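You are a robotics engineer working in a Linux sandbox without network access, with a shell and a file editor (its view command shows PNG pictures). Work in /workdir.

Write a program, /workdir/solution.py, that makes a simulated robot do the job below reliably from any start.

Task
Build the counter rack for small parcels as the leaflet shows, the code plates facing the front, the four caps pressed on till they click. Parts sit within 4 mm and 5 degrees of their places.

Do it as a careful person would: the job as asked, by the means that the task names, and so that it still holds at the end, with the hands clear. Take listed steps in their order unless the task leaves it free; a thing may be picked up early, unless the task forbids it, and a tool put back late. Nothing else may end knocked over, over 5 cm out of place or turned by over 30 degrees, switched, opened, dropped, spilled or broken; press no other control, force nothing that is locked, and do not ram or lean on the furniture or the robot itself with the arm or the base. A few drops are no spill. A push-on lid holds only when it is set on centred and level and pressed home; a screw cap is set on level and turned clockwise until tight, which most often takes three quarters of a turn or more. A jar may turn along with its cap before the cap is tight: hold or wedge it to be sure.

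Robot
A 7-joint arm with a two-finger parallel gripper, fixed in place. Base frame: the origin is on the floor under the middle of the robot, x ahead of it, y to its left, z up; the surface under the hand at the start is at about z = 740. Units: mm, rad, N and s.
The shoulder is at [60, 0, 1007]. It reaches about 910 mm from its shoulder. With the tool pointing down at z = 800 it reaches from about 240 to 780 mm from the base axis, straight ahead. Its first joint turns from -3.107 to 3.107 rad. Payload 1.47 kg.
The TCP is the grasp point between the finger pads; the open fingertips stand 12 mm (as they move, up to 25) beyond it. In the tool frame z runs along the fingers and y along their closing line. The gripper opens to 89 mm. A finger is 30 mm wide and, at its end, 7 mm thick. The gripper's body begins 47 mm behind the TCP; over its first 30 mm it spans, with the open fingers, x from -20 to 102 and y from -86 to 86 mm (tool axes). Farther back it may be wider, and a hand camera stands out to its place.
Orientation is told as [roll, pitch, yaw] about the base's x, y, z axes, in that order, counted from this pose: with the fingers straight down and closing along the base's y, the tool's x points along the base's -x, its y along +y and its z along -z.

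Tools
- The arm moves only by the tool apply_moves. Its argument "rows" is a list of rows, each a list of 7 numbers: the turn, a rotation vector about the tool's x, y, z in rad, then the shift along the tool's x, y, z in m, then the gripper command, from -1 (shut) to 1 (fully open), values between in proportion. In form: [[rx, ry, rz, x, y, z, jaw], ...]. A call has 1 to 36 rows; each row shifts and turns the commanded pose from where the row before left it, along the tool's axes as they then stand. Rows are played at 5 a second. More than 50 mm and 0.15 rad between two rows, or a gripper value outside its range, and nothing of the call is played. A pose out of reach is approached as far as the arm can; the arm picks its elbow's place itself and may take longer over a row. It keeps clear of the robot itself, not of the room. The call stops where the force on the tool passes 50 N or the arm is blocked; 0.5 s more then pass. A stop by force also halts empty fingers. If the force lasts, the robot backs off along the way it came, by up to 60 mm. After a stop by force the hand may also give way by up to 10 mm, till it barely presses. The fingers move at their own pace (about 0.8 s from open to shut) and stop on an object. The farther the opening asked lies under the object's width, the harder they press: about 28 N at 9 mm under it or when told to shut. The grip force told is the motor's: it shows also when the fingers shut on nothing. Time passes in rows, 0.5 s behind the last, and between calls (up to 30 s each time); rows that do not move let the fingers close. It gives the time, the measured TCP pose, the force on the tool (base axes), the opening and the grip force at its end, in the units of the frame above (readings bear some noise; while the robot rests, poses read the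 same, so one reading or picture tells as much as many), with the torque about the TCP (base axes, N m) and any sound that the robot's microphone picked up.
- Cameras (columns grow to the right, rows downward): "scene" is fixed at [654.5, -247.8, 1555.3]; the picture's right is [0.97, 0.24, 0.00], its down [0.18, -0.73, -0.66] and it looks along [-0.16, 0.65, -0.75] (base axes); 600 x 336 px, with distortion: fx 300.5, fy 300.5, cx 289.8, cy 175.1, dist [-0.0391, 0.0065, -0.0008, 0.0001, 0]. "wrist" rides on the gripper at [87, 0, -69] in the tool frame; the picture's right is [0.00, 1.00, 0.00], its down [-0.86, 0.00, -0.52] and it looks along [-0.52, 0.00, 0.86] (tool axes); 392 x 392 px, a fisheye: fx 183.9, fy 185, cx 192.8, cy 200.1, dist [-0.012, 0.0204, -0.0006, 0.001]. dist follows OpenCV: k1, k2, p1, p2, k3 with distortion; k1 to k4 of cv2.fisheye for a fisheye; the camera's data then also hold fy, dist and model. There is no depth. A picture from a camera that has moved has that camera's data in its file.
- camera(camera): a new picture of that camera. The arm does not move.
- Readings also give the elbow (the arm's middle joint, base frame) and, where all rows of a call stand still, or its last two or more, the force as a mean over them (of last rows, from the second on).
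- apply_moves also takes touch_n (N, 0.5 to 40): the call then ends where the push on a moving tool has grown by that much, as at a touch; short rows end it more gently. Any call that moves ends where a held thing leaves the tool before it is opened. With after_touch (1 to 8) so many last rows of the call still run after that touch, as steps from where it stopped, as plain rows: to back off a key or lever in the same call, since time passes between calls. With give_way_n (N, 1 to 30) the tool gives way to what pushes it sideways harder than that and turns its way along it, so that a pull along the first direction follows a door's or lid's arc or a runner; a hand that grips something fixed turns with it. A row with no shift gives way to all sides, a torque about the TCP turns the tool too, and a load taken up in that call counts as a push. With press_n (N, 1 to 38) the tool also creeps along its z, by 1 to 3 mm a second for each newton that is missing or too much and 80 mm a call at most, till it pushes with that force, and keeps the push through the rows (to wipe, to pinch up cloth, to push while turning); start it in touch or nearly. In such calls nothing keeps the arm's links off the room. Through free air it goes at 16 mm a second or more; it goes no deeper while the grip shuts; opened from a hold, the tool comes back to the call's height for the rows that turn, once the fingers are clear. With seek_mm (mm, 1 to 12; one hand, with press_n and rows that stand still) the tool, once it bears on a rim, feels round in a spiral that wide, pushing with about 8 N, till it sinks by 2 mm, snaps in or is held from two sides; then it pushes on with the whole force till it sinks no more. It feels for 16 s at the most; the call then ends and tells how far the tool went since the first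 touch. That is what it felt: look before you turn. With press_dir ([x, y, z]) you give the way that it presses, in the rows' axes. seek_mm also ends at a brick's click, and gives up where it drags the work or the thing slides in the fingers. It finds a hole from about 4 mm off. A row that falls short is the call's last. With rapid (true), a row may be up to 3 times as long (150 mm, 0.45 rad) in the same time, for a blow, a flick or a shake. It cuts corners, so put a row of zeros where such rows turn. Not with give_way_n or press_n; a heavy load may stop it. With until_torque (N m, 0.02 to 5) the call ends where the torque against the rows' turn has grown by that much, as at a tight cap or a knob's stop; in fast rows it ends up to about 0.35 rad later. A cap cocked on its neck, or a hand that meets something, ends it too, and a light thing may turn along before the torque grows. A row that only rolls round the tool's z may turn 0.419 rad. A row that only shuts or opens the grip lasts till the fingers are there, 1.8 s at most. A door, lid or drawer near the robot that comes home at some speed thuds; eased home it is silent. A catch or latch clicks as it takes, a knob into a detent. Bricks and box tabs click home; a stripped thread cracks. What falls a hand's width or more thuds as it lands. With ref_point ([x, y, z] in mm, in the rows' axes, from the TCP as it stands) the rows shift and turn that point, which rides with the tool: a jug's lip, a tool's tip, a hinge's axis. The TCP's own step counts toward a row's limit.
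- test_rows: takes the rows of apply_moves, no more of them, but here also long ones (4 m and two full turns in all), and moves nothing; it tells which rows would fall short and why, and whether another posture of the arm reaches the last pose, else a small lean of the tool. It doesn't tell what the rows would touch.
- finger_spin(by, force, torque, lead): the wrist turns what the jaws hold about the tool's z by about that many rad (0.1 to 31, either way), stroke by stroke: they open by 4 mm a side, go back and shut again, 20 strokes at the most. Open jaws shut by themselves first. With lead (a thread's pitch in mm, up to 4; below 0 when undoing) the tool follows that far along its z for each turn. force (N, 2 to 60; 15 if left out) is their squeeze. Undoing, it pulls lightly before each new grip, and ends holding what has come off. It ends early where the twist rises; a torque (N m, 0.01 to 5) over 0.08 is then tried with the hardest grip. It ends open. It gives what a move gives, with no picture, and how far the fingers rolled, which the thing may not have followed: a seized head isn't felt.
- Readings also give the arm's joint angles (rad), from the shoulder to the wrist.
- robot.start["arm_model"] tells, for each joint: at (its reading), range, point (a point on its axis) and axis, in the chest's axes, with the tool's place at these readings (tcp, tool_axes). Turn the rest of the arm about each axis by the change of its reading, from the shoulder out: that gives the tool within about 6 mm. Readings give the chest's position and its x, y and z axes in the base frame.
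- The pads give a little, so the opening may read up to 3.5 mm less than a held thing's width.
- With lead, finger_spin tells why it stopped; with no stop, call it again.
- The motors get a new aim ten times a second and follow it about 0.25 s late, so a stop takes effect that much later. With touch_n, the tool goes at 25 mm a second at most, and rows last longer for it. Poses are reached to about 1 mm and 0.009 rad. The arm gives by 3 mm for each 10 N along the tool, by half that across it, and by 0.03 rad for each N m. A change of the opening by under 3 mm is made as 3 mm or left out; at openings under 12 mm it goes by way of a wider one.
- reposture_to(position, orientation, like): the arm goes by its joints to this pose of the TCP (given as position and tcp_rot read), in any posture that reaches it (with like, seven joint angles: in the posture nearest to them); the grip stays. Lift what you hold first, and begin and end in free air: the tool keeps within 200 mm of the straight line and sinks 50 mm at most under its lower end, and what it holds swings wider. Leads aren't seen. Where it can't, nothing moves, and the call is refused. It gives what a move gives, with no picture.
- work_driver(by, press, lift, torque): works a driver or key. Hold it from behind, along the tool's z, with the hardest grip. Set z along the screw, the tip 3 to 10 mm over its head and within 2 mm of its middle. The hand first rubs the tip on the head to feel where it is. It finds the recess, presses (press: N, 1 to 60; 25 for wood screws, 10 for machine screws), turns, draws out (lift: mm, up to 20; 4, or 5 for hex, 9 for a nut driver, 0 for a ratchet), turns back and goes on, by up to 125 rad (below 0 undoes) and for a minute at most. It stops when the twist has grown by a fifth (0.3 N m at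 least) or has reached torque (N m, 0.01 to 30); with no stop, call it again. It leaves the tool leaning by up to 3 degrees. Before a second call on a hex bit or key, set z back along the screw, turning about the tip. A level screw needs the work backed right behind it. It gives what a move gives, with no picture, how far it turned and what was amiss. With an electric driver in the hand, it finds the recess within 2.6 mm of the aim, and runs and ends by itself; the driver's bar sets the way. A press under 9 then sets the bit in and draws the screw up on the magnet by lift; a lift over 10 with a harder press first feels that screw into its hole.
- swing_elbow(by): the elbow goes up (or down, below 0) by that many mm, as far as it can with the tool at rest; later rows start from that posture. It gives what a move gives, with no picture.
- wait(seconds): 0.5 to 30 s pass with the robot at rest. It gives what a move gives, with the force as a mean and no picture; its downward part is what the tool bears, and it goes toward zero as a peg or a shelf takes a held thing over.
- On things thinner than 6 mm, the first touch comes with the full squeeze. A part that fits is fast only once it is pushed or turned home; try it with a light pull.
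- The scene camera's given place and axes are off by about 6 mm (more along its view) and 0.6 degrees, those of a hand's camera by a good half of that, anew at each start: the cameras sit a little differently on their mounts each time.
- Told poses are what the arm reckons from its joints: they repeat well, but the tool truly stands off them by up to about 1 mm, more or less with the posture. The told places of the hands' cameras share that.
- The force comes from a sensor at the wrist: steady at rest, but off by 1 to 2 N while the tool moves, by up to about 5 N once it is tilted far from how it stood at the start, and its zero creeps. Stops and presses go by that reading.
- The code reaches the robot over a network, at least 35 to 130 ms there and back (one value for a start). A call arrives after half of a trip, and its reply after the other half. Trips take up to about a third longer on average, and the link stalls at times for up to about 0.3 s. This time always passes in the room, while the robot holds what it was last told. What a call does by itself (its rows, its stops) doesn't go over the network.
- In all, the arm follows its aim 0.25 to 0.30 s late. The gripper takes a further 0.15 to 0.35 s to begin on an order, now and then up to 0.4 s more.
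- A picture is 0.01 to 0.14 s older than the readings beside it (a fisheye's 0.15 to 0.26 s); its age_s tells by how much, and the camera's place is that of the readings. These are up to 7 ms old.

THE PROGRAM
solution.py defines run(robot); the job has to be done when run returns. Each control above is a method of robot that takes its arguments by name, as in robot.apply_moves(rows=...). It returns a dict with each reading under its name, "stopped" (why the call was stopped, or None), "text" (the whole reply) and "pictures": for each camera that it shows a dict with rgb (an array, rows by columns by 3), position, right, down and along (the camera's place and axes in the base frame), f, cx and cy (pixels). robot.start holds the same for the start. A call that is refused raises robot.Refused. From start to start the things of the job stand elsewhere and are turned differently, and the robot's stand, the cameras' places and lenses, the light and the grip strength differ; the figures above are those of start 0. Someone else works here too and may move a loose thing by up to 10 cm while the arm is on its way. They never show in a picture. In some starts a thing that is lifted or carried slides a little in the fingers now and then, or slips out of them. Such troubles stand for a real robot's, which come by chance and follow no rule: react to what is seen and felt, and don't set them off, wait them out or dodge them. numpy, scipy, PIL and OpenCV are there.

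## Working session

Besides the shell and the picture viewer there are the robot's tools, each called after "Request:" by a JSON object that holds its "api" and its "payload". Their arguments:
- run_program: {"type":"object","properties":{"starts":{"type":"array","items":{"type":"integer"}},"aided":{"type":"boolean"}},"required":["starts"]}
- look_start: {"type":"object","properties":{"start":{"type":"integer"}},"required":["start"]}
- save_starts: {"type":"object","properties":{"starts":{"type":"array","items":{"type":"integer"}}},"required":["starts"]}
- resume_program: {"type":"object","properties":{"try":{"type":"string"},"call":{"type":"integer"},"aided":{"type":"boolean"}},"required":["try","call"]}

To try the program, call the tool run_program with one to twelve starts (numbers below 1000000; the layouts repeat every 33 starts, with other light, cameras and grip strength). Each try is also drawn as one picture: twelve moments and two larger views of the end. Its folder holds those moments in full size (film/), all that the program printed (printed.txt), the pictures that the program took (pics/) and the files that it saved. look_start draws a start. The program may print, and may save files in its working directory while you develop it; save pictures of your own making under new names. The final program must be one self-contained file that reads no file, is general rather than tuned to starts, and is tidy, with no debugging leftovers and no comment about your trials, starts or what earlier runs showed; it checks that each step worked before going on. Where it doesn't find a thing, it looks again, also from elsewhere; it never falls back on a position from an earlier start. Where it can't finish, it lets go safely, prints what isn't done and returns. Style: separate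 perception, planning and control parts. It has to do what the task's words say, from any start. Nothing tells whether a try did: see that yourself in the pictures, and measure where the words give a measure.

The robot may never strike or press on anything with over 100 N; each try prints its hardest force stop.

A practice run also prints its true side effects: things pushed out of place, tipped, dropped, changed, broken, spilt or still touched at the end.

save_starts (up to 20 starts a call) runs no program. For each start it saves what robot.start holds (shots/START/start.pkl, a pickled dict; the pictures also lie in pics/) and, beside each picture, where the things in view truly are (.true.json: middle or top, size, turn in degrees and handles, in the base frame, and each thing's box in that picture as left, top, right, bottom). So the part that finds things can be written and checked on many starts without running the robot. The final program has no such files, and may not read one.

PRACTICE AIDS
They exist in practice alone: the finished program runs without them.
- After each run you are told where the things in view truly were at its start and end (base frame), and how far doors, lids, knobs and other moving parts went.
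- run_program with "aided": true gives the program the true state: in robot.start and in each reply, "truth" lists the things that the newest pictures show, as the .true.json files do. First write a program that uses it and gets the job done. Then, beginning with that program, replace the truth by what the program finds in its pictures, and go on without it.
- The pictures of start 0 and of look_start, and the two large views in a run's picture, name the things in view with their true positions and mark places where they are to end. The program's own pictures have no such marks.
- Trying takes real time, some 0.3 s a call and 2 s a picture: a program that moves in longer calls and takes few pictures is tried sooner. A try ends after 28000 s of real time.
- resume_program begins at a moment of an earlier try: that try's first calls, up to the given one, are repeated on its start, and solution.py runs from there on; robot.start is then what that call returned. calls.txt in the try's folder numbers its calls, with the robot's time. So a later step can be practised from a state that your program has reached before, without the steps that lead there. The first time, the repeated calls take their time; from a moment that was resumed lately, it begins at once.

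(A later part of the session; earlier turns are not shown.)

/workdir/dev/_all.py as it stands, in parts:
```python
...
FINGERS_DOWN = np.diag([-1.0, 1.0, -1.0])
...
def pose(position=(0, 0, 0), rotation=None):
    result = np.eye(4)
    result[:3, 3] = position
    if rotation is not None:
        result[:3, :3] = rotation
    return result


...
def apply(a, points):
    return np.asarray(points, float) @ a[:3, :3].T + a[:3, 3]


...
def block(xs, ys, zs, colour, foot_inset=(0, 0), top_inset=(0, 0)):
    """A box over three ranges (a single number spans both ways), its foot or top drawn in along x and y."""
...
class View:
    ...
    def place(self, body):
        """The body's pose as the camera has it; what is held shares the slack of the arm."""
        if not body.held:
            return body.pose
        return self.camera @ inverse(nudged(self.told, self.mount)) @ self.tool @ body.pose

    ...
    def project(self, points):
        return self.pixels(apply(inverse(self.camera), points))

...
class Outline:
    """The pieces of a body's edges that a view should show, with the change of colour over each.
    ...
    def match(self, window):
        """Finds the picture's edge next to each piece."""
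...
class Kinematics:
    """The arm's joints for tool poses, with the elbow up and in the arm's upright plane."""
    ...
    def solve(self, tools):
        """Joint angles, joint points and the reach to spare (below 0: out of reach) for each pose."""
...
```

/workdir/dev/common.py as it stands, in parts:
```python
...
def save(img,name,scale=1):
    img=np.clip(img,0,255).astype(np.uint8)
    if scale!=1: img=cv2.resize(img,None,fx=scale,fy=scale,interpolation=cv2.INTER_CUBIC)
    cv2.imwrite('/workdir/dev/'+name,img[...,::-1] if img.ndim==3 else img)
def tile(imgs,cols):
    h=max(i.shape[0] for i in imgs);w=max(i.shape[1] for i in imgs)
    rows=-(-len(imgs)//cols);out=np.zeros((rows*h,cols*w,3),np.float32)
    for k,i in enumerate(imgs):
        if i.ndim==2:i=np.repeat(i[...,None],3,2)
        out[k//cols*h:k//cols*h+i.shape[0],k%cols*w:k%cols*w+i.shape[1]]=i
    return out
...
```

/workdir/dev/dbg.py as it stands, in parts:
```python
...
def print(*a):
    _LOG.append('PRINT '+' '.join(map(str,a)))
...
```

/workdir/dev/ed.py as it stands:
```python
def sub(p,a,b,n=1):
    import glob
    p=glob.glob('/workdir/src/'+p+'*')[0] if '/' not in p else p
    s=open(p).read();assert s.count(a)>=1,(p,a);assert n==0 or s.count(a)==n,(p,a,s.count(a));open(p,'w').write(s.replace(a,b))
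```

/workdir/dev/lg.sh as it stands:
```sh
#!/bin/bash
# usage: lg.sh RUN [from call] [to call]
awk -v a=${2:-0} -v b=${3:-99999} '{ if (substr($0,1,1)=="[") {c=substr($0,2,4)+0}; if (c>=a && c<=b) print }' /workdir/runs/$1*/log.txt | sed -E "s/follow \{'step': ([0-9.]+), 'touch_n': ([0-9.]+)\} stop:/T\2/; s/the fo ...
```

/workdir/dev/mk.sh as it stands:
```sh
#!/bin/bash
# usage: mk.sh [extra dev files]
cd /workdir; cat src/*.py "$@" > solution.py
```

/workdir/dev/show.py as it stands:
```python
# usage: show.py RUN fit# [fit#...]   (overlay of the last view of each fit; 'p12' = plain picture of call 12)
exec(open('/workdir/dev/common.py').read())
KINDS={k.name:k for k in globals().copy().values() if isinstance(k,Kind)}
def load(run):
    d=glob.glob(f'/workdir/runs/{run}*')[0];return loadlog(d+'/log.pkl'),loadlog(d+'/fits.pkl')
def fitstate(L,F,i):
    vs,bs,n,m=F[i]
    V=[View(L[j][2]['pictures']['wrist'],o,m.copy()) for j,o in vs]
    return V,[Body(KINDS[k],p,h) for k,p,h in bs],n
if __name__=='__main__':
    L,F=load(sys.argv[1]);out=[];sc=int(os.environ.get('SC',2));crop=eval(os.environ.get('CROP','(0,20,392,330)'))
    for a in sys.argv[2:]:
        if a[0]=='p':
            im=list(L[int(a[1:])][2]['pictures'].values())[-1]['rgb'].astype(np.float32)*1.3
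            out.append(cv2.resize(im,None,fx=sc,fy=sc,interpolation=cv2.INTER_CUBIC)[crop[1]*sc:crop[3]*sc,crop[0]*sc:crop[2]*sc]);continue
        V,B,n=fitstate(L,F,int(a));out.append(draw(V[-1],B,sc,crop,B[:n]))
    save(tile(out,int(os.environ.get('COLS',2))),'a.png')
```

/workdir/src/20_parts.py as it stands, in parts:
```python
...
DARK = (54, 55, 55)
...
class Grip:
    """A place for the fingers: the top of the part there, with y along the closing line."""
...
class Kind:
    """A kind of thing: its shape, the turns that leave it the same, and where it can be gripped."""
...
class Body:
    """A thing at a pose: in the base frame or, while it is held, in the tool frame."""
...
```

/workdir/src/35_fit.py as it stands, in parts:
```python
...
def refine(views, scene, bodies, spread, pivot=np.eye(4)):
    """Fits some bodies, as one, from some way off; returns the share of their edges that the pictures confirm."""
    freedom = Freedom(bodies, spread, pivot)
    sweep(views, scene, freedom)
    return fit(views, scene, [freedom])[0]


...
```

```bash
cd /workdir; dev/lg.sh 017 0 45; SC=4 COLS=4 CROP="(130,120,260,290)" python dev/show.py 017 $(dev/lg.sh 017 17 34 | grep -o "fit#[0-9]* cap" | tr -d 'fit#cap' | head -8)
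```

```text
[ 2 460] fit#0 wire back 0.79 (1.6 0.2 0.1 | 0 0 0.1);
[ 4 465] T5 None left (-0.2 -0.5 -1.0 | 0 0.2 -0.1) F [-0.4 -0.3 1.4] w 30.0 
[ 6 468] TOOK wire back tilt 40 depth 19 open 30 w 8.2 F [-0.2 -0.3 0.7] q [0.3 0.8]
[ 8 474] fit#1 base 0.72 (-0.4 -1.2 0 | 0 0 -0.1);
[ 8 474] fit#2 post 0.64 (-0.4 0.2 -0.1 | -0.1 -0.3 0); post 00 (0 0 0 | 0 0 0);
[ 8 474] fit#3 wire back* 0.84 (0 0.2 -0.3 | -0.1 0.1 0.1);
[ 8 474] fit#4 wire back* 0.84 (-0.5 0.2 0.1 | -0.1 0.5 0.1);
[ 10 478] fit#5 base 0.76 (0 -0.2 -0.1 | 0 0 0);
[ 10 478] fit#6 post 0.66 (0 0.3 0 | 0.1 0 0); post 0.38 (0 -0.1 0 | 0.1 0 0);
[ 10 478] fit#7 wire back* 0.87 (-0.1 0.2 0.1 | 0 0.1 0.1);
[ 10 478] fit#8 wire back* 0.87 (-0.5 0.2 0.4 | -0.1 0.3 0.1);
[ 12 487] T3 row 19(4.0 0.7 -4.4 | 0 0.3 -0.1) F [-0.2 -1. 1.5] w 8.2 
[ 12 487] LOWER wire back True height -1.0 z in base 126.6 q [ 1.3 -1.4] 
[ 15 491] fit#9 wire back 0.83 (-0.5 0.2 0.5 | -0.4 0 0); base 0.72 (0.1 0 -0.1 | 0 0 0);
[ 15 491] SEATED wire back (0.7 1.0 1.2 | 0.5 0.3 0.2)
[ 17 499] fit#10 cap 0.67 (2.0 0.3 0 | 0 0 0.2);
[ 19 502] T5 None left (0 0.4 0.3 | -0.3 0.1 0.2) F [-0.2 -0.2 0.1] w 44.9 
[ 21 505] TOOK cap tilt 0 depth 11.5 open 45 w 23.0 F [-0.2 0.1 0.2] q [1. 0.1]
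[ 23 510] fit#11 base 0.74 (0.4 0.1 -0.3 | 0 0 0.1);
[ 23 510] fit#12 post 0.64 (0.1 -1.4 -0.1 | 0.2 -0.1 0);
[ 23 510] fit#13 cap* 0.34 (-0.7 0 -0.6 | 0 0 0);
[ 23 510] fit#14 cap* 0.67 (0.7 0 -2.4 | 0 2.9 0);
[ 25 513] fit#15 base 0.76 (0.4 0 -0.2 | 0.1 -0.1 0);
[ 25 513] fit#16 post 0.69 (0.3 -0.3 0 | -0.1 0 0);
[ 25 513] fit#17 cap* 0.60 (0.1 0 0.1 | 0 0 0);
[ 25 513] fit#18 cap* 0.61 (0.2 0 0 | 0 -0.2 0);
[ 27 519] T3 row 5:he force on the tool left (-0.4 0.3 -11.0 | 0.4 0 0) F [-0.1 0.4 0.9] w 23.0 
[ 28 521] T12 row 7:he force on the tool left (1.2 -0.9 -10.8 | -0.1 0.4 0) F [-0.3 -0.2 2. ] w 23.0 
[ 29 523] T22 row 10(2.1 -0.9 -27.4 | 0.1 1.2 0.2) F [0.8 0.3 1.1] w 23.0 snap
[ 29 523] LOWER cap True height 2.3 z in base 184.1 q [1.1 0.6] snap
[ 32 527] fit#19 cap 0.74 (-1.4 -0.7 0.1 | 0.1 -0.1 0); base 0.69 (0.1 0.1 -0.3 | 0 -0.1 0);
[ 32 527] TROUBLE the cap does not sit in its place
PRINT cap: the cap does not sit in its place
[ 43 543] mount (2.3 -1.9 -1.7 | -0.2 0 -0.1) offset [ 0.1 -0.8 -0. ]
[ 43 543] SURVEY base 470,410,760 -48/0; leaflet 652,563,873 -34/0; tray 657,190,747 -45/0; stand 343,604,754 135/0; green c 416,360,774 -48/0; purple
[ 45 562] fit#20 cap 0.68 (0.9 -0.1 0 | 0 0 -0.8);
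```

View /workdir/dev/a.png

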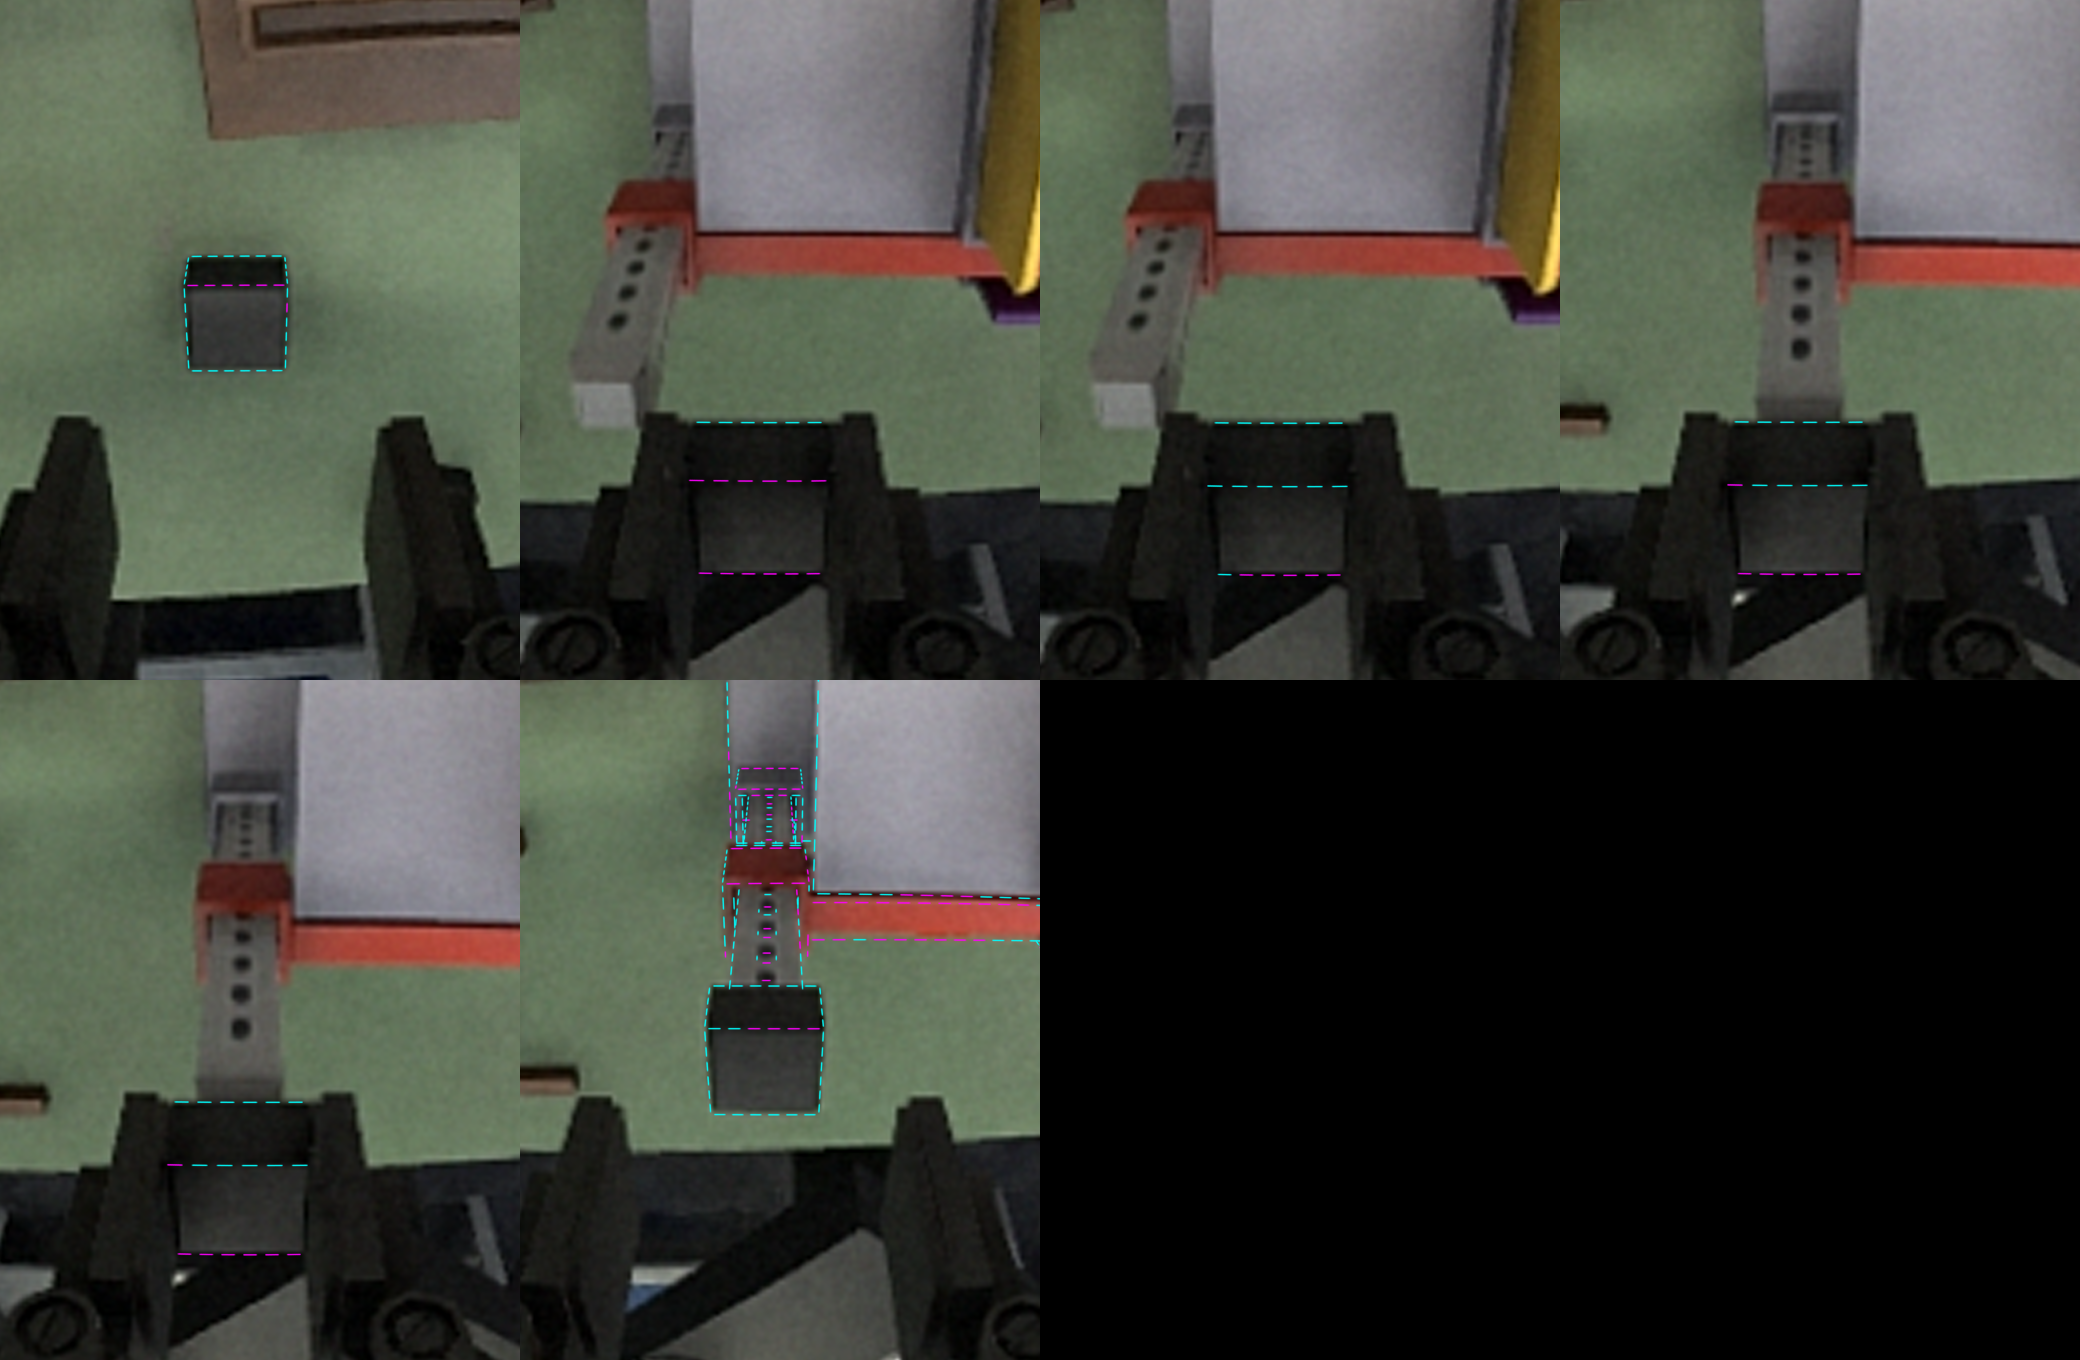

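```bash
cd /workdir && cat > dev/z6.py <<'E'
exec(open('/workdir/dev/show.py').read().split("if __name__")[0])
L,F=load('017')
S=[i for i,f in enumerate(F) if f[1][0][0]=='cap' and not f[1][0][2]];print(S)
for half in (11.3,11.5):
  for h in (13.5,14,14.5,15,15.5):
    K=Kind('cap',block(half,half,(0,h),DARK),4,piece=4);r=[]
    for i in S:
        V,B,n=fitstate(L,F,i);b=Body(K,B[0].pose);z=b.pose[2,3]
        s=refine(V,B[1:],[b],(2,2,.3 if z<745 else 1,.001,.001,.03));o=Outline(V[0],b,B[1:]);o.match(1.5)
        r.append(f'{s:.2f}/{np.sqrt(np.average(o.offset**2,weights=o.strength*o.weight)):.2f}/{b.pose[2,3]-z:.1f}')
    print(half,h,*r)
K=Kinematics(L[0][2])
for run in('016','017'):
  L,F=load(run);D=[]
  for i,(nm,kw,r) in enumerate(L):
    if nm=='apply_moves':
        T=pose(r['position'],Rotation.from_euler('xyz',r['tcp_rot']).as_matrix()@FINGERS_DOWN);q=K.solve([T])[0][0];a=np.array(r['joint angles'])
        D.append((a[2],a[4],a[6]-q[6]))
        if r['stopped'] and 'force' not in r['stopped'] or 'short' in r['text']:print(i,a,q,r['stopped'],r['text'][-200:])
  print(np.percentile(D,[0,5,50,95,100],axis=0))
E
python dev/z6.py; dev/lg.sh 017 45 200 | grep -v "fit#" | cut -c1-110
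```

```text
[10, 19, 20]
11.3 13.5 0.66/0.45/0.0 0.72/0.47/0.1 0.65/0.82/0.1
11.3 14 0.67/0.72/-0.0 0.75/0.37/-0.4 0.67/0.75/0.0
11.3 14.5 0.66/0.68/-0.0 0.76/0.59/-0.6 0.68/0.65/0.0
11.3 15 0.70/0.57/0.0 0.70/0.58/-0.5 0.72/0.55/0.0
11.3 15.5 0.74/0.61/0.0 0.70/0.69/-0.4 0.80/0.46/0.0
11.5 13.5 0.67/0.45/-0.0 0.71/0.51/-0.5 0.70/0.55/0.0
11.5 14 0.65/0.73/-0.0 0.74/0.46/-0.8 0.69/0.75/0.0
11.5 14.5 0.65/0.66/-0.0 0.67/0.68/-0.6 0.69/0.69/-0.0
11.5 15 0.66/0.68/0.0 0.66/0.70/-0.6 0.71/0.55/0.0
11.5 15.5 0.74/0.40/0.0 0.67/0.48/-0.5 0.76/0.56/0.0
[[-0.78 -1.02 -0.17]
 [-0.01 -0.65 -0.02]
 [ 0.39 -0.28  0.11]
 [ 0.85  0.35  0.35]
 [ 1.42  0.71  0.55]]
[[-0.28 -1.   -0.23]
 [ 0.1  -0.85 -0.01]
 [ 0.52 -0.24  0.1 ]
 [ 1.29 -0.06  0.47]
 [ 1.42  0.24  0.55]]
[ 47 565] T5 None left (-0.6 -0.3 0.1 | 0 -0.2 -0.1) F [-0.1 -0.3 0.3] w 44.9 
[ 49 568] TOOK cap tilt 0 depth 11.5 open 45 w 23.0 F [0. 0.1 0.1] q [ 0.1 -1.8]
[ 55 582] T3 row 2:he force on the tool left (-2.0 0.8 -26.3 | 0 0.2 -0.1) F [-0.5 0.1 1.3] w 23.0 
[ 55 582] LOWER cap False height 19.4 z in base 201.1 q [ 0.5 -1.1] 
[ 59 589] T3 row 2:he force on the tool left (-2.2 0.2 -25.9 | -0.2 0.1 -0.1) F [-0.2 0.2 1.3] w 23.0 
[ 59 589] LOWER cap False height 19.0 z in base 200.8 q [ 0.5 -1.1] 
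[ 63 596] T3 row 2:he force on the tool left (-1.5 -0.1 -25.7 | 0 0 0.4) F [ 0.1 -0.2 0.5] w 23.0 
[ 63 596] LOWER cap False height 18.7 z in base 200.6 q [ 0.5 -1.1] 
[ 67 603] T3 row 2:he force on the tool left (-2.6 -0.7 -25.8 | -0.1 -0.1 -0.2) F [0. 0.2 1.1] w 23.0 
[ 67 603] LOWER cap False height 18.9 z in base 200.7 q [ 0.5 -1.1] 
[ 71 611] T3 row 3:he force on the tool left (-1.7 -0.2 -25.1 | -0.1 0.3 -0.1) F [-0.1 0.1 0.6] w 23.0 
[ 71 611] LOWER cap False height 18.1 z in base 200.0 q [ 0.5 -1.1] 
[ 75 618] T3 row 3:he force on the tool left (-1.3 0.3 -24.9 | 0.4 -0.2 0.3) F [-0.6 0.3 1.6] w 23.0 
[ 75 618] LOWER cap False height 17.9 z in base 200.3 q [ 0.5 -1.1] 
[ 76 619] TROUBLE the cap does not go into its place
PRINT cap: the cap does not go into its place
[ 87 636] mount (2.3 -1.9 -1.7 | -0.2 0 -0.1) offset [ 0. -0.9 -0.1]
[ 87 636] SURVEY base 470,408,760 -47/0; leaflet 652,563,873 -34/0; tray 657,190,747 -45/0; stand 342,604,753 
[ 93 664] T3 row 2:he force on the tool left (-1.3 1.1 -25.1 | -0.3 0.2 -0.1) F [-0.4 0. 0.9] w 23.0 
[ 93 664] LOWER cap False height 18.1 z in base 200.0 q [ 0.5 -1.1] 
[ 97 671] T3 row 3:he force on the tool left (-2.3 -0.5 -25.0 | -0.1 0.2 -0.3) F [0.2 0.7 1.6] w 23.0 
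[ 97 671] LOWER cap False height 18.1 z in base 199.9 q [ 0.5 -1.1] 
[101 678] T3 row 3:he force on the tool left (-1.7 -0.2 -25.1 | 0 -0.2 0.2) F [-0.2 -0.1 1.3] w 23.0 
[101 678] LOWER cap False height 18.1 z in base 199.9 q [ 0.5 -1.1] 
[105 685] T3 row 3:he force on the tool left (-1.6 0.3 -25.2 | 0.3 -0.2 0.1) F [-0.1 0.4 1.6] w 23.0 
[105 685] LOWER cap False height 18.2 z in base 199.6 q [ 0.5 -1.1] 
[109 692] T3 row 3:he force on the tool left (-2.3 -0.2 -25.0 | 0 0 0.2) F [-0.1 0.4 1.6] w 23.0 
[109 692] LOWER cap False height 18.1 z in base 199.4 q [ 0.5 -1.1] 
[113 699] T3 row 2:he force on the tool left (-1.4 0.2 -25.2 | -0.2 0.2 0.1) F [-0.6 0.4 1.3] w 23.0 
[113 699] LOWER cap False height 18.2 z in base 199.5 q [ 0.5 -1.1] 
[114 700] TROUBLE the cap does not go into its place
PRINT cap: the cap does not go into its place
[125 716] mount (2.3 -1.9 -1.7 | -0.2 0 -0.1) offset [ 0.1 -0.9 -0.1]
[125 716] SURVEY base 470,409,760 -47/0; leaflet 652,562,872 -35/0; tray 656,191,747 -45/0; stand 342,605,753 
[132 743] T3 row 2:he force on the tool left (-1.5 1.2 -25.6 | -0.1 -0.1 0) F [-0.3 0.1 0.8] w 23.0 
[132 743] LOWER cap False height 18.7 z in base 199.3 q [ 0.6 -1.1] 
[136 749] T3 row 2:he force on the tool left (-1.5 0.1 -26.0 | -0.4 0 -0.1) F [-0.2 0.2 1.2] w 23.0 
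[136 749] LOWER cap False height 19.0 z in base 198.7 q [ 0.6 -1.1] 
[139 755] follow {'step': 6} stop: left (2.0 -0.1 -6.4 | 0.2 0.6 0.1) F [-2.1 1.3 10.7] w 23.0 
[139 755] TROUBLE the arm was stopped: fell short
PRINT cap: the arm was stopped: fell short
[141 761] TROUBLE the arm was stopped: fell short
PRINT cap: the arm was stopped: fell short
[152 775] mount (2.3 -1.9 -1.7 | -0.2 0 -0.1) offset [ 0.1 -0.9 -0.2]
[152 775] SURVEY base 473,410,761 -47/5; leaflet 651,563,872 -34/0; tray 656,190,747 -45/0; stand 343,604,753 
[154 792] TROUBLE the base is not where it was seen
PRINT cap: the base is not where it was seen
PRINT Not done: cap, cap, cap, cap
```

```bash
cd /workdir && python - <<'E'
import sys;sys.path.insert(0,'/workdir/dev')
from ed import sub
sub('10',"    return pose(-a[:3, :3].T @ a[:3, 3], a[:3, :3].T)","    return np.linalg.inv(a)")
E
cat > dev/z6.py <<'E'
exec(open('/workdir/dev/show.py').read().split("if __name__")[0])
L,F=load('017')
print('scale error',[round(float(np.abs(np.linalg.det([b for b in F[i][1] if b[0]=='base'][0][1])-1)),7) for i in (0,30,60,90,len(F)-1)])
R=[]
for half in (11.3,11.5):
  for h in (13.5,14,14.5,15):
   for bv in (0.01,.6,1.2):
    K=Kind('cap',block(half,half,(0,h-bv),DARK)+block(half,half,(h-bv,h),DARK,top_inset=(bv,bv)),4,piece=4);r=[]
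    for i in (10,19,20,13,23):
        V,B,n=fitstate(L,F,i);b=Body(K,B[0].pose,B[0].held);z=b.pose[2,3]
        s=refine(V,B[1:],[b],(.8,.3,.5,.003,.003,.003) if b.held else (2,2,.3 if z<745 else 1,.001,.001,.03));o=Outline(V[0],b,B[1:]);o.match(1.5)
        r.append((s,np.sqrt(np.average(o.offset**2,weights=o.strength*o.weight))))
    R.append((np.mean(r,0)[1],half,h,bv,np.array(r).T))
for r in sorted(R,key=lambda r:r[0])[:6]:print(round(r[0],2),*r[1:4],*r[4])
out=[]
for i in (10,19,13):
    V,B,n=fitstate(L,F,i);c=V[0].project(apply(V[0].place(B[0]),(0,0,7))).astype(int)
    out.append(cv2.resize(V[0].image[c[1]-28:c[1]+28,c[0]-28:c[0]+28]*2.5,None,fx=9,fy=9,interpolation=cv2.INTER_CUBIC))
save(tile(out,3),'a.png')
E
python dev/z6.py
```

```text
scale error [0.0, 0.0, 6e-07, 0.0110004, 0.0947571]
0.45 11.5 14.5 1.2 [0.76 0.71 0.77 0.42 0.75] [0.41 0.43 0.5  0.4  0.5 ]
0.49 11.5 13.5 0.01 [0.65 0.69 0.67 0.47 0.78] [0.5  0.55 0.7  0.32 0.4 ]
0.53 11.5 14.5 0.6 [0.71 0.81 0.72 0.34 0.8 ] [0.5  0.42 0.69 0.7  0.35]
0.53 11.5 15 1.2 [0.76 0.75 0.77 0.42 0.78] [0.4  0.45 0.67 0.69 0.44]
0.55 11.5 14 0.6 [0.7  0.78 0.7  0.27 0.73] [0.53 0.36 0.64 0.74 0.5 ]
0.56 11.3 14.5 1.2 [0.75 0.73 0.69 0.42 0.7 ] [0.44 0.38 0.7  0.71 0.58]
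```

View /workdir/dev/a.png

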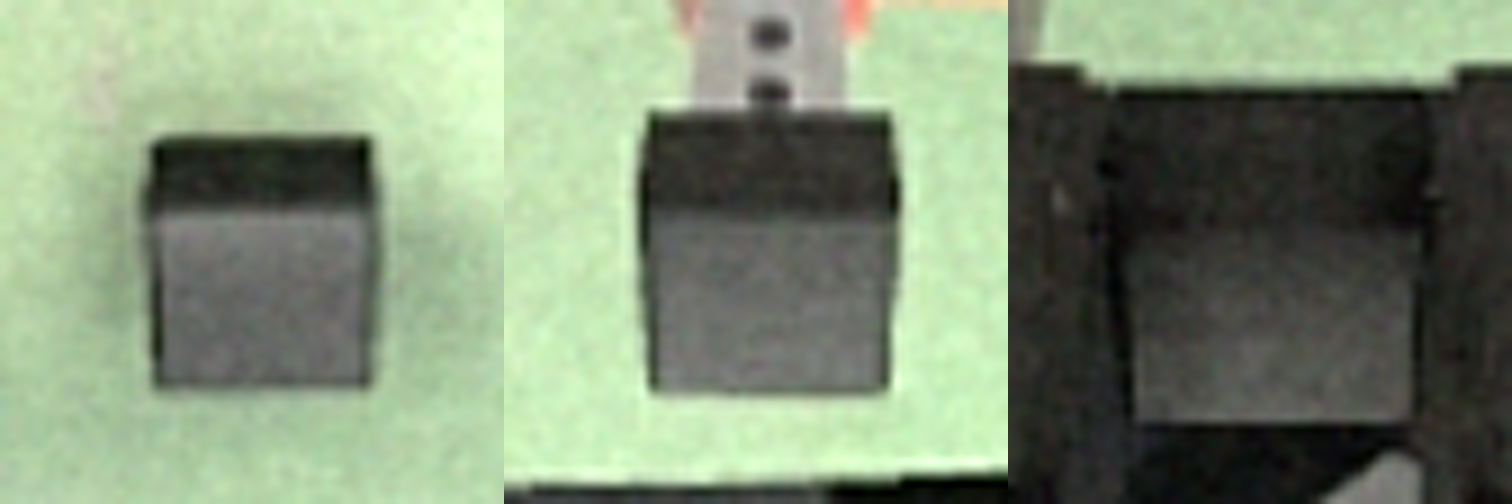

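```bash
cd /workdir && python - <<'E'
import sys;sys.path.insert(0,'/workdir/dev')
from ed import sub
sub('20','''CAP = Kind("cap", block(11.3, 11.3, (0, 14.3), DARK), 4, [Grip(0, 0, 14.3, across, 22.6, (11.5,)) for across in (X, Y)],
           piece=4.0)''','''CAP = Kind("cap", cap_blocks(), 4, [Grip(0, 0, 14.5, across, 23, (11.5,)) for across in (X, Y)], piece=4.0)''')
sub('20','''def tray_blocks''','''def cap_blocks():
    return block(11.5, 11.5, (0, 13.3), DARK) + block(11.5, 11.5, (13.3, 14.5), DARK, top_inset=(1.2, 1.2))


def tray_blocks''')
sub('20','CAP_DEPTH = 11.0','CAP_DEPTH = 10.0')
sub('20','5.0, 14.5, 6.0, 27.5','5.0, 14.5, 5.0, 27.5')
sub('80','distance > 4 or angle > 0.08','distance > 5.5 or angle > 0.09')
E
dev/mk.sh dev/dbg.py
```

```text
(no output)
```

Request:
{"api": "run_program", "payload": {"starts": [2,4,5,7]}}

```text
start 2: the program ran to its end; ended at 379 s after 216 calls; force stops 0; side effects: rack divider0 is still touched; picture: runs/018_start2/film.png
truly, at the start (base frame, mm): rack base middle [558.0, 315.0, 762.0], turned -45.0 degrees; rack post middle [414.0, 573.0, 833.0], turned -45.0 degrees; rack post middle [450.0, 537.0, 833.0], turned -45.0 degrees; rack post middle [374.0, 534.0, 833.0], turned -45.0 degrees; rack post middle [411.0, 497.0, 833.0], turned -45.0 degrees; front beam middle [370.0, 224.0, 753.0], turned -41.0 degrees; rear beam middle [445.0, 245.0, 753.0], turned 141.0 degrees; shelf panel middle [249.0, 454.0, 764.0], turned 45.0 degrees; wire back middle [225.0, 652.0, 766.0], turned -126.0 degrees; shelf divider middle [699.0, 206.0, 768.0], turned -45.0 degrees; shelf divider middle [727.0, 178.0, 768.0], turned -45.0 degrees; shelf divider middle [755.0, 150.0, 768.0],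 turned -45.0 degrees; shelf divider middle [783.0, 122.0, 768.0], turned -45.0 degrees; shelf divider middle [812.0, 93.0, 768.0], turned -45.0 degrees; code plate middle [637.0, 105.0, 763.0], turned -45.0 degrees; code plate middle [711.0, 32.0, 763.0], turned -45.0 degrees
truly, at the end (base frame, mm): rack base middle [558.0, 315.0, 762.0], turned -45.0 degrees; rack post middle [414.0, 573.0, 833.0], turned -45.0 degrees; rack post middle [450.0, 537.0, 833.0], turned -45.0 degrees; rack post middle [374.0, 534.0, 833.0], turned -45.0 degrees; rack post middle [411.0, 497.0, 833.0], turned -45.0 degrees; front beam middle [370.0, 224.0, 753.0], turned -41.0 degrees; rear beam middle [445.0, 245.0, 753.0], turned 141.0 degrees; shelf panel middle [249.0, 454.0, 764.0], turned 45.0 degrees; wire back middle [225.0, 652.0, 766.0], turned -126.0 degrees; shelf divider middle [349.0, 244.0, 1054.0], turned -50.0 degrees; shelf divider middle [727.0, 178.0, 768.0], turned -45.0 degrees; shelf divider middle [755.0, 150.0, 768.0], turned -45.0 degrees; shelf divider middle [783.0, 122.0, 768.0], turned -45.0 degrees; shelf divider middle [812.0, 93.0, 768.0], turned -45.0 degrees; code plate middle [505.0, 262.0, 774.0], turned -45.0 degrees; code plate middle [711.0, 32.0, 763.0], turned -45.0 degrees
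seated 1 calls 217 cpu 111 troubles ['the divider does not go into its place', 'the divider does not go into its place', 'the divider does not go into its place', 'the divider does not go into its place', 'the arm was stopped: fell short', 'the arm was stopped: fell short']

start 4: the program ran to its end; ended at 429 s after 206 calls; force stops 0; side effects: rack divider3 is still touched; picture: runs/018_start4/film.png
truly, at the start (base frame, mm): rack base middle [438.0, 385.0, 762.0], turned -43.0 degrees; rack post middle [308.0, 609.0, 833.0], turned -45.0 degrees; rack post middle [344.0, 572.0, 833.0], turned -45.0 degrees; rack post middle [268.0, 569.0, 833.0], turned -45.0 degrees; rack post middle [305.0, 532.0, 833.0], turned -45.0 degrees; front beam middle [235.0, 259.0, 753.0], turned -54.0 degrees; rear beam middle [329.0, 297.0, 753.0], turned -55.0 degrees; shelf panel middle [143.0, 489.0, 764.0], turned 45.0 degrees; wire back middle [83.0, 615.0, 766.0], turned 60.0 degrees; shelf divider middle [593.0, 242.0, 768.0], turned -45.0 degrees; shelf divider middle [621.0, 214.0, 768.0], turned -45.0 degrees; shelf divider middle [649.0, 185.0, 768.0], turned -45.0 degrees; shelf divider middle [677.0, 157.0, 768.0], turned -45.0 degrees; shelf divider middle [706.0, 129.0, 768.0], turned -45.0 degrees; code plate middle [531.0, 141.0, 763.0], turned -45.0 degrees; code plate middle [605.0, 67.0, 763.0], turned -45.0 degrees
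truly, at the end (base frame, mm): rack base middle [438.0, 385.0, 762.0], turned -43.0 degrees; rack post middle [308.0, 609.0, 833.0], turned -45.0 degrees; rack post middle [344.0, 572.0, 833.0], turned -45.0 degrees; rack post middle [268.0, 569.0, 833.0], turned -45.0 degrees; rack post middle [305.0, 532.0, 833.0], turned -45.0 degrees; front beam middle [235.0, 259.0, 753.0], turned -54.0 degrees; rear beam middle [329.0, 297.0, 753.0], turned -55.0 degrees; shelf panel middle [143.0, 489.0, 764.0], turned 45.0 degrees; wire back middle [83.0, 615.0, 766.0], turned 60.0 degrees; shelf divider middle [397.0, 423.0, 779.0], turned -43.0 degrees; shelf divider middle [480.0, 346.0, 779.0], turned 137.0 degrees; shelf divider middle [438.0, 384.0, 779.0], turned -43.0 degrees; shelf divider middle [350.0, 241.0, 1046.0], turned -50.0 degrees; shelf divider middle [706.0, 129.0, 768.0], turned -45.0 degrees; code plate middle [387.0, 331.0, 774.0], turned -43.0 degrees; code plate middle [605.0, 67.0, 763.0], turned -45.0 degrees
seated 3 calls 207 cpu 130 troubles ['the divider is not made out in the hand', 'the divider slipped out of the fingers', 'the divider is not made out in the hand', 'the divider does not go into its place', 'the arm was stopped: fell short', 'the arm was stopped: fell short']

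start 5: the program ran to its end; ended at 402 s after 191 calls; force stops 0; side effects: none; picture: runs/018_start5/film.png
truly, at the start (base frame, mm): rack base middle [489.0, 418.0, 762.0], turned -46.0 degrees; rack post middle [343.0, 644.0, 833.0], turned -45.0 degrees; rack post middle [380.0, 607.0, 833.0], turned -45.0 degrees; rack post middle [303.0, 605.0, 833.0], turned -45.0 degrees; rack post middle [340.0, 568.0, 833.0], turned -45.0 degrees; front beam middle [353.0, 248.0, 753.0], turned -39.0 degrees; rear beam middle [416.0, 304.0, 753.0], turned 132.0 degrees; shelf panel middle [199.0, 508.0, 764.0], turned -131.0 degrees; wire back middle [66.0, 649.0, 766.0], turned -130.0 degrees; shelf divider middle [628.0, 277.0, 768.0], turned -45.0 degrees; shelf divider middle [656.0, 249.0, 768.0], turned -45.0 degrees; shelf divider middle [684.0, 221.0, 768.0], turned -45.0 degrees; shelf divider middle [713.0, 192.0, 768.0], turned -45.0 degrees; shelf divider middle [741.0, 164.0, 768.0], turned -45.0 degrees; code plate middle [566.0, 176.0, 763.0], turned -45.0 degrees; code plate middle [640.0, 103.0, 763.0], turned -45.0 degrees
truly, at the end (base frame, mm): rack base middle [489.0, 418.0, 762.0], turned -46.0 degrees; rack post middle [455.0, 493.0, 843.0], turned -45.0 degrees; rack post middle [531.0, 285.0, 843.0], turned -46.0 degrees; rack post middle [446.0, 550.0, 843.0], turned -46.0 degrees; rack post middle [357.0, 464.0, 843.0], turned -45.0 degrees; front beam middle [353.0, 248.0, 753.0], turned -39.0 degrees; rear beam middle [416.0, 304.0, 753.0], turned 132.0 degrees; shelf panel middle [199.0, 508.0, 764.0], turned -131.0 degrees; wire back middle [66.0, 649.0, 766.0], turned -130.0 degrees; shelf divider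 middle [450.0, 457.0, 779.0], turned -46.0 degrees; shelf divider middle [489.0, 417.0, 779.0], turned -46.0 degrees; shelf divider middle [528.0, 377.0, 779.0], turned -46.0 degrees; shelf divider middle [713.0, 192.0, 768.0], turned -45.0 degrees; shelf divider middle [741.0, 164.0, 768.0], turned -45.0 degrees; code plate middle [436.0, 366.0, 774.0], turned -46.0 degrees; code plate middle [640.0, 103.0, 763.0], turned -45.0 degrees
seated 7 calls 192 cpu 115 troubles ['the post slipped out of the fingers', 'no post was found', 'no post was found', 'no post was found', 'no post was found', 'no post was found']

start 7: the program ran to its end; ended at 802 s after 389 calls; force stops 0; side effects: none; picture: runs/018_start7/film.png
truly, at the start (base frame, mm): rack base middle [405.0, 505.0, 762.0], turned -36.0 degrees; rack post middle [272.0, 715.0, 833.0], turned -45.0 degrees; rack post middle [309.0, 678.0, 833.0], turned -45.0 degrees; rack post middle [233.0, 675.0, 833.0], turned -45.0 degrees; rack post middle [269.0, 639.0, 833.0], turned -45.0 degrees; front beam middle [266.0, 336.0, 753.0], turned -38.0 degrees; rear beam middle [325.0, 376.0, 753.0], turned 137.0 degrees; shelf panel middle [107.0, 595.0, 764.0], turned 45.0 degrees; wire back middle [130.0, 800.0, 766.0], turned 41.0 degrees; shelf divider middle [557.0, 348.0, 768.0], turned -45.0 degrees; shelf divider middle [585.0, 320.0, 768.0], turned -45.0 degrees; shelf divider middle [614.0, 291.0, 768.0], turned -45.0 degrees; shelf divider middle [642.0, 263.0, 768.0], turned -45.0 degrees; shelf divider middle [670.0, 235.0, 768.0], turned -45.0 degrees; code plate middle [496.0, 247.0, 763.0], turned -45.0 degrees; code plate middle [569.0, 173.0, 763.0], turned -45.0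 degrees
truly, at the end (base frame, mm): rack base middle [405.0, 505.0, 762.0], turned -36.0 degrees; rack post middle [543.0, 481.0, 843.0], turned -37.0 degrees; rack post middle [469.0, 381.0, 843.0], turned -37.0 degrees; rack post middle [342.0, 629.0, 843.0], turned -36.0 degrees; rack post middle [268.0, 529.0, 843.0], turned -37.0 degrees; front beam middle [367.0, 454.0, 853.0], turned -37.0 degrees; rear beam middle [442.0, 555.0, 853.0], turned 143.0 degrees; shelf panel middle [405.0, 505.0, 865.0], turned -37.0 degrees; wire back middle [442.0, 555.0, 892.0], turned 143.0 degrees; shelf divider middle [450.0, 471.0, 779.0], turned -37.0 degrees; shelf divider middle [375.0, 528.0, 887.0], turned -37.0 degrees; shelf divider middle [435.0, 483.0, 887.0], turned -36.0 degrees; code plate middle [361.0, 445.0, 774.0], turned -36.0 degrees; code plate middle [361.0, 446.0, 861.0], turned -37.0 degrees; post cap middle [342.0, 629.0, 928.0], turned -37.0 degrees; post cap middle [268.0, 530.0, 928.0], turned -37.0 degrees
seated 18 calls 390 cpu 179 troubles ['the fingers met something on the way to the rear beam', 'the cap does not sit in its place', 'no cap was found', 'there is no better place for the cap', 'no cap was found', 'no cap was found']
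```

```bash
cd /workdir; wc -l src/* dev/*; ls runs | tail -20; cat dev/mk.sh dev/lg.sh
```

```text
     180 src/10_geometry.py
     186 src/20_parts.py
     191 src/30_camera.py
     110 src/35_fit.py
     100 src/40_search.py
     137 src/45_scene.py
      59 src/50_kinematics.py
      49 src/55_steps.py
     178 src/60_planner.py
      89 src/65_layout.py
      86 src/70_arm.py
     302 src/80_job.py
    1664 dev/_all.py
       3 dev/_res.py
    4652 dev/a.png
   15701 dev/b.png
   15346 dev/c.png
      58 dev/common.py
   15971 dev/d.png
      89 dev/dbg.py
   16798 dev/e.png
      20 dev/e1.py
      41 dev/e2.py
      45 dev/e3.py
      59 dev/e4.py
      50 dev/e5.py
      16 dev/e6.py
      27 dev/e7.py
       4 dev/ed.py
       8 dev/fit1.pkl
      15 dev/fit1.py
      12 dev/fit2.pkl
      18 dev/fit2.py
       9 dev/l1.py
       3 dev/lg.sh
     106 dev/lib.py
      11 dev/m.py
       9 dev/m2.py
       3 dev/mk.sh
      80 dev/model.py
      30 dev/p1.py
      15 dev/params.py
      45 dev/pshapes.py
      10 dev/rec.py
       6 dev/res.py
       6 dev/s1.py
      21 dev/s2.py
      22 dev/s3.py
       9 dev/s4.py
      17 dev/s5.py
      18 dev/s6.py
      17 dev/show.py
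      15 dev/v1.py
      11 dev/v2.py
      20 dev/v3.py
       7 dev/z1.py
       9 dev/z2.py
      15 dev/z3.py
       8 dev/z4.py
      14 dev/z5.py
      19 dev/z6.py
   72819 total
009_start19
009_start22
009_start25
009_start27
009_start28
009_start3
009_start30
009_start6
010_start0
011_start0
012_start0
013_start0
014_start0
015_start0
016_start0
017_start0
018_start2
018_start4
018_start5
018_start7
#!/bin/bash
# usage: mk.sh [extra dev files]
cd /workdir; cat src/*.py "$@" > solution.py
#!/bin/bash
# usage: lg.sh RUN [from call] [to call]
awk -v a=${2:-0} -v b=${3:-99999} '{ if (substr($0,1,1)=="[") {c=substr($0,2,4)+0}; if (c>=a && c<=b) print }' /workdir/runs/$1*/log.txt | sed -E "s/follow \{'step': ([0-9.]+), 'touch_n': ([0-9.]+)\} stop:/T\2/; s/the force on the tool[^(]*//; s/-0\.0/0/g; s/ 0\.0/ 0/g; s/\(0\.0/(0/g; s/  +/ /g" | grep -v '^ *\(File\|\^\|~\|Traceback\)' | cut -c1-${W:-150}
```

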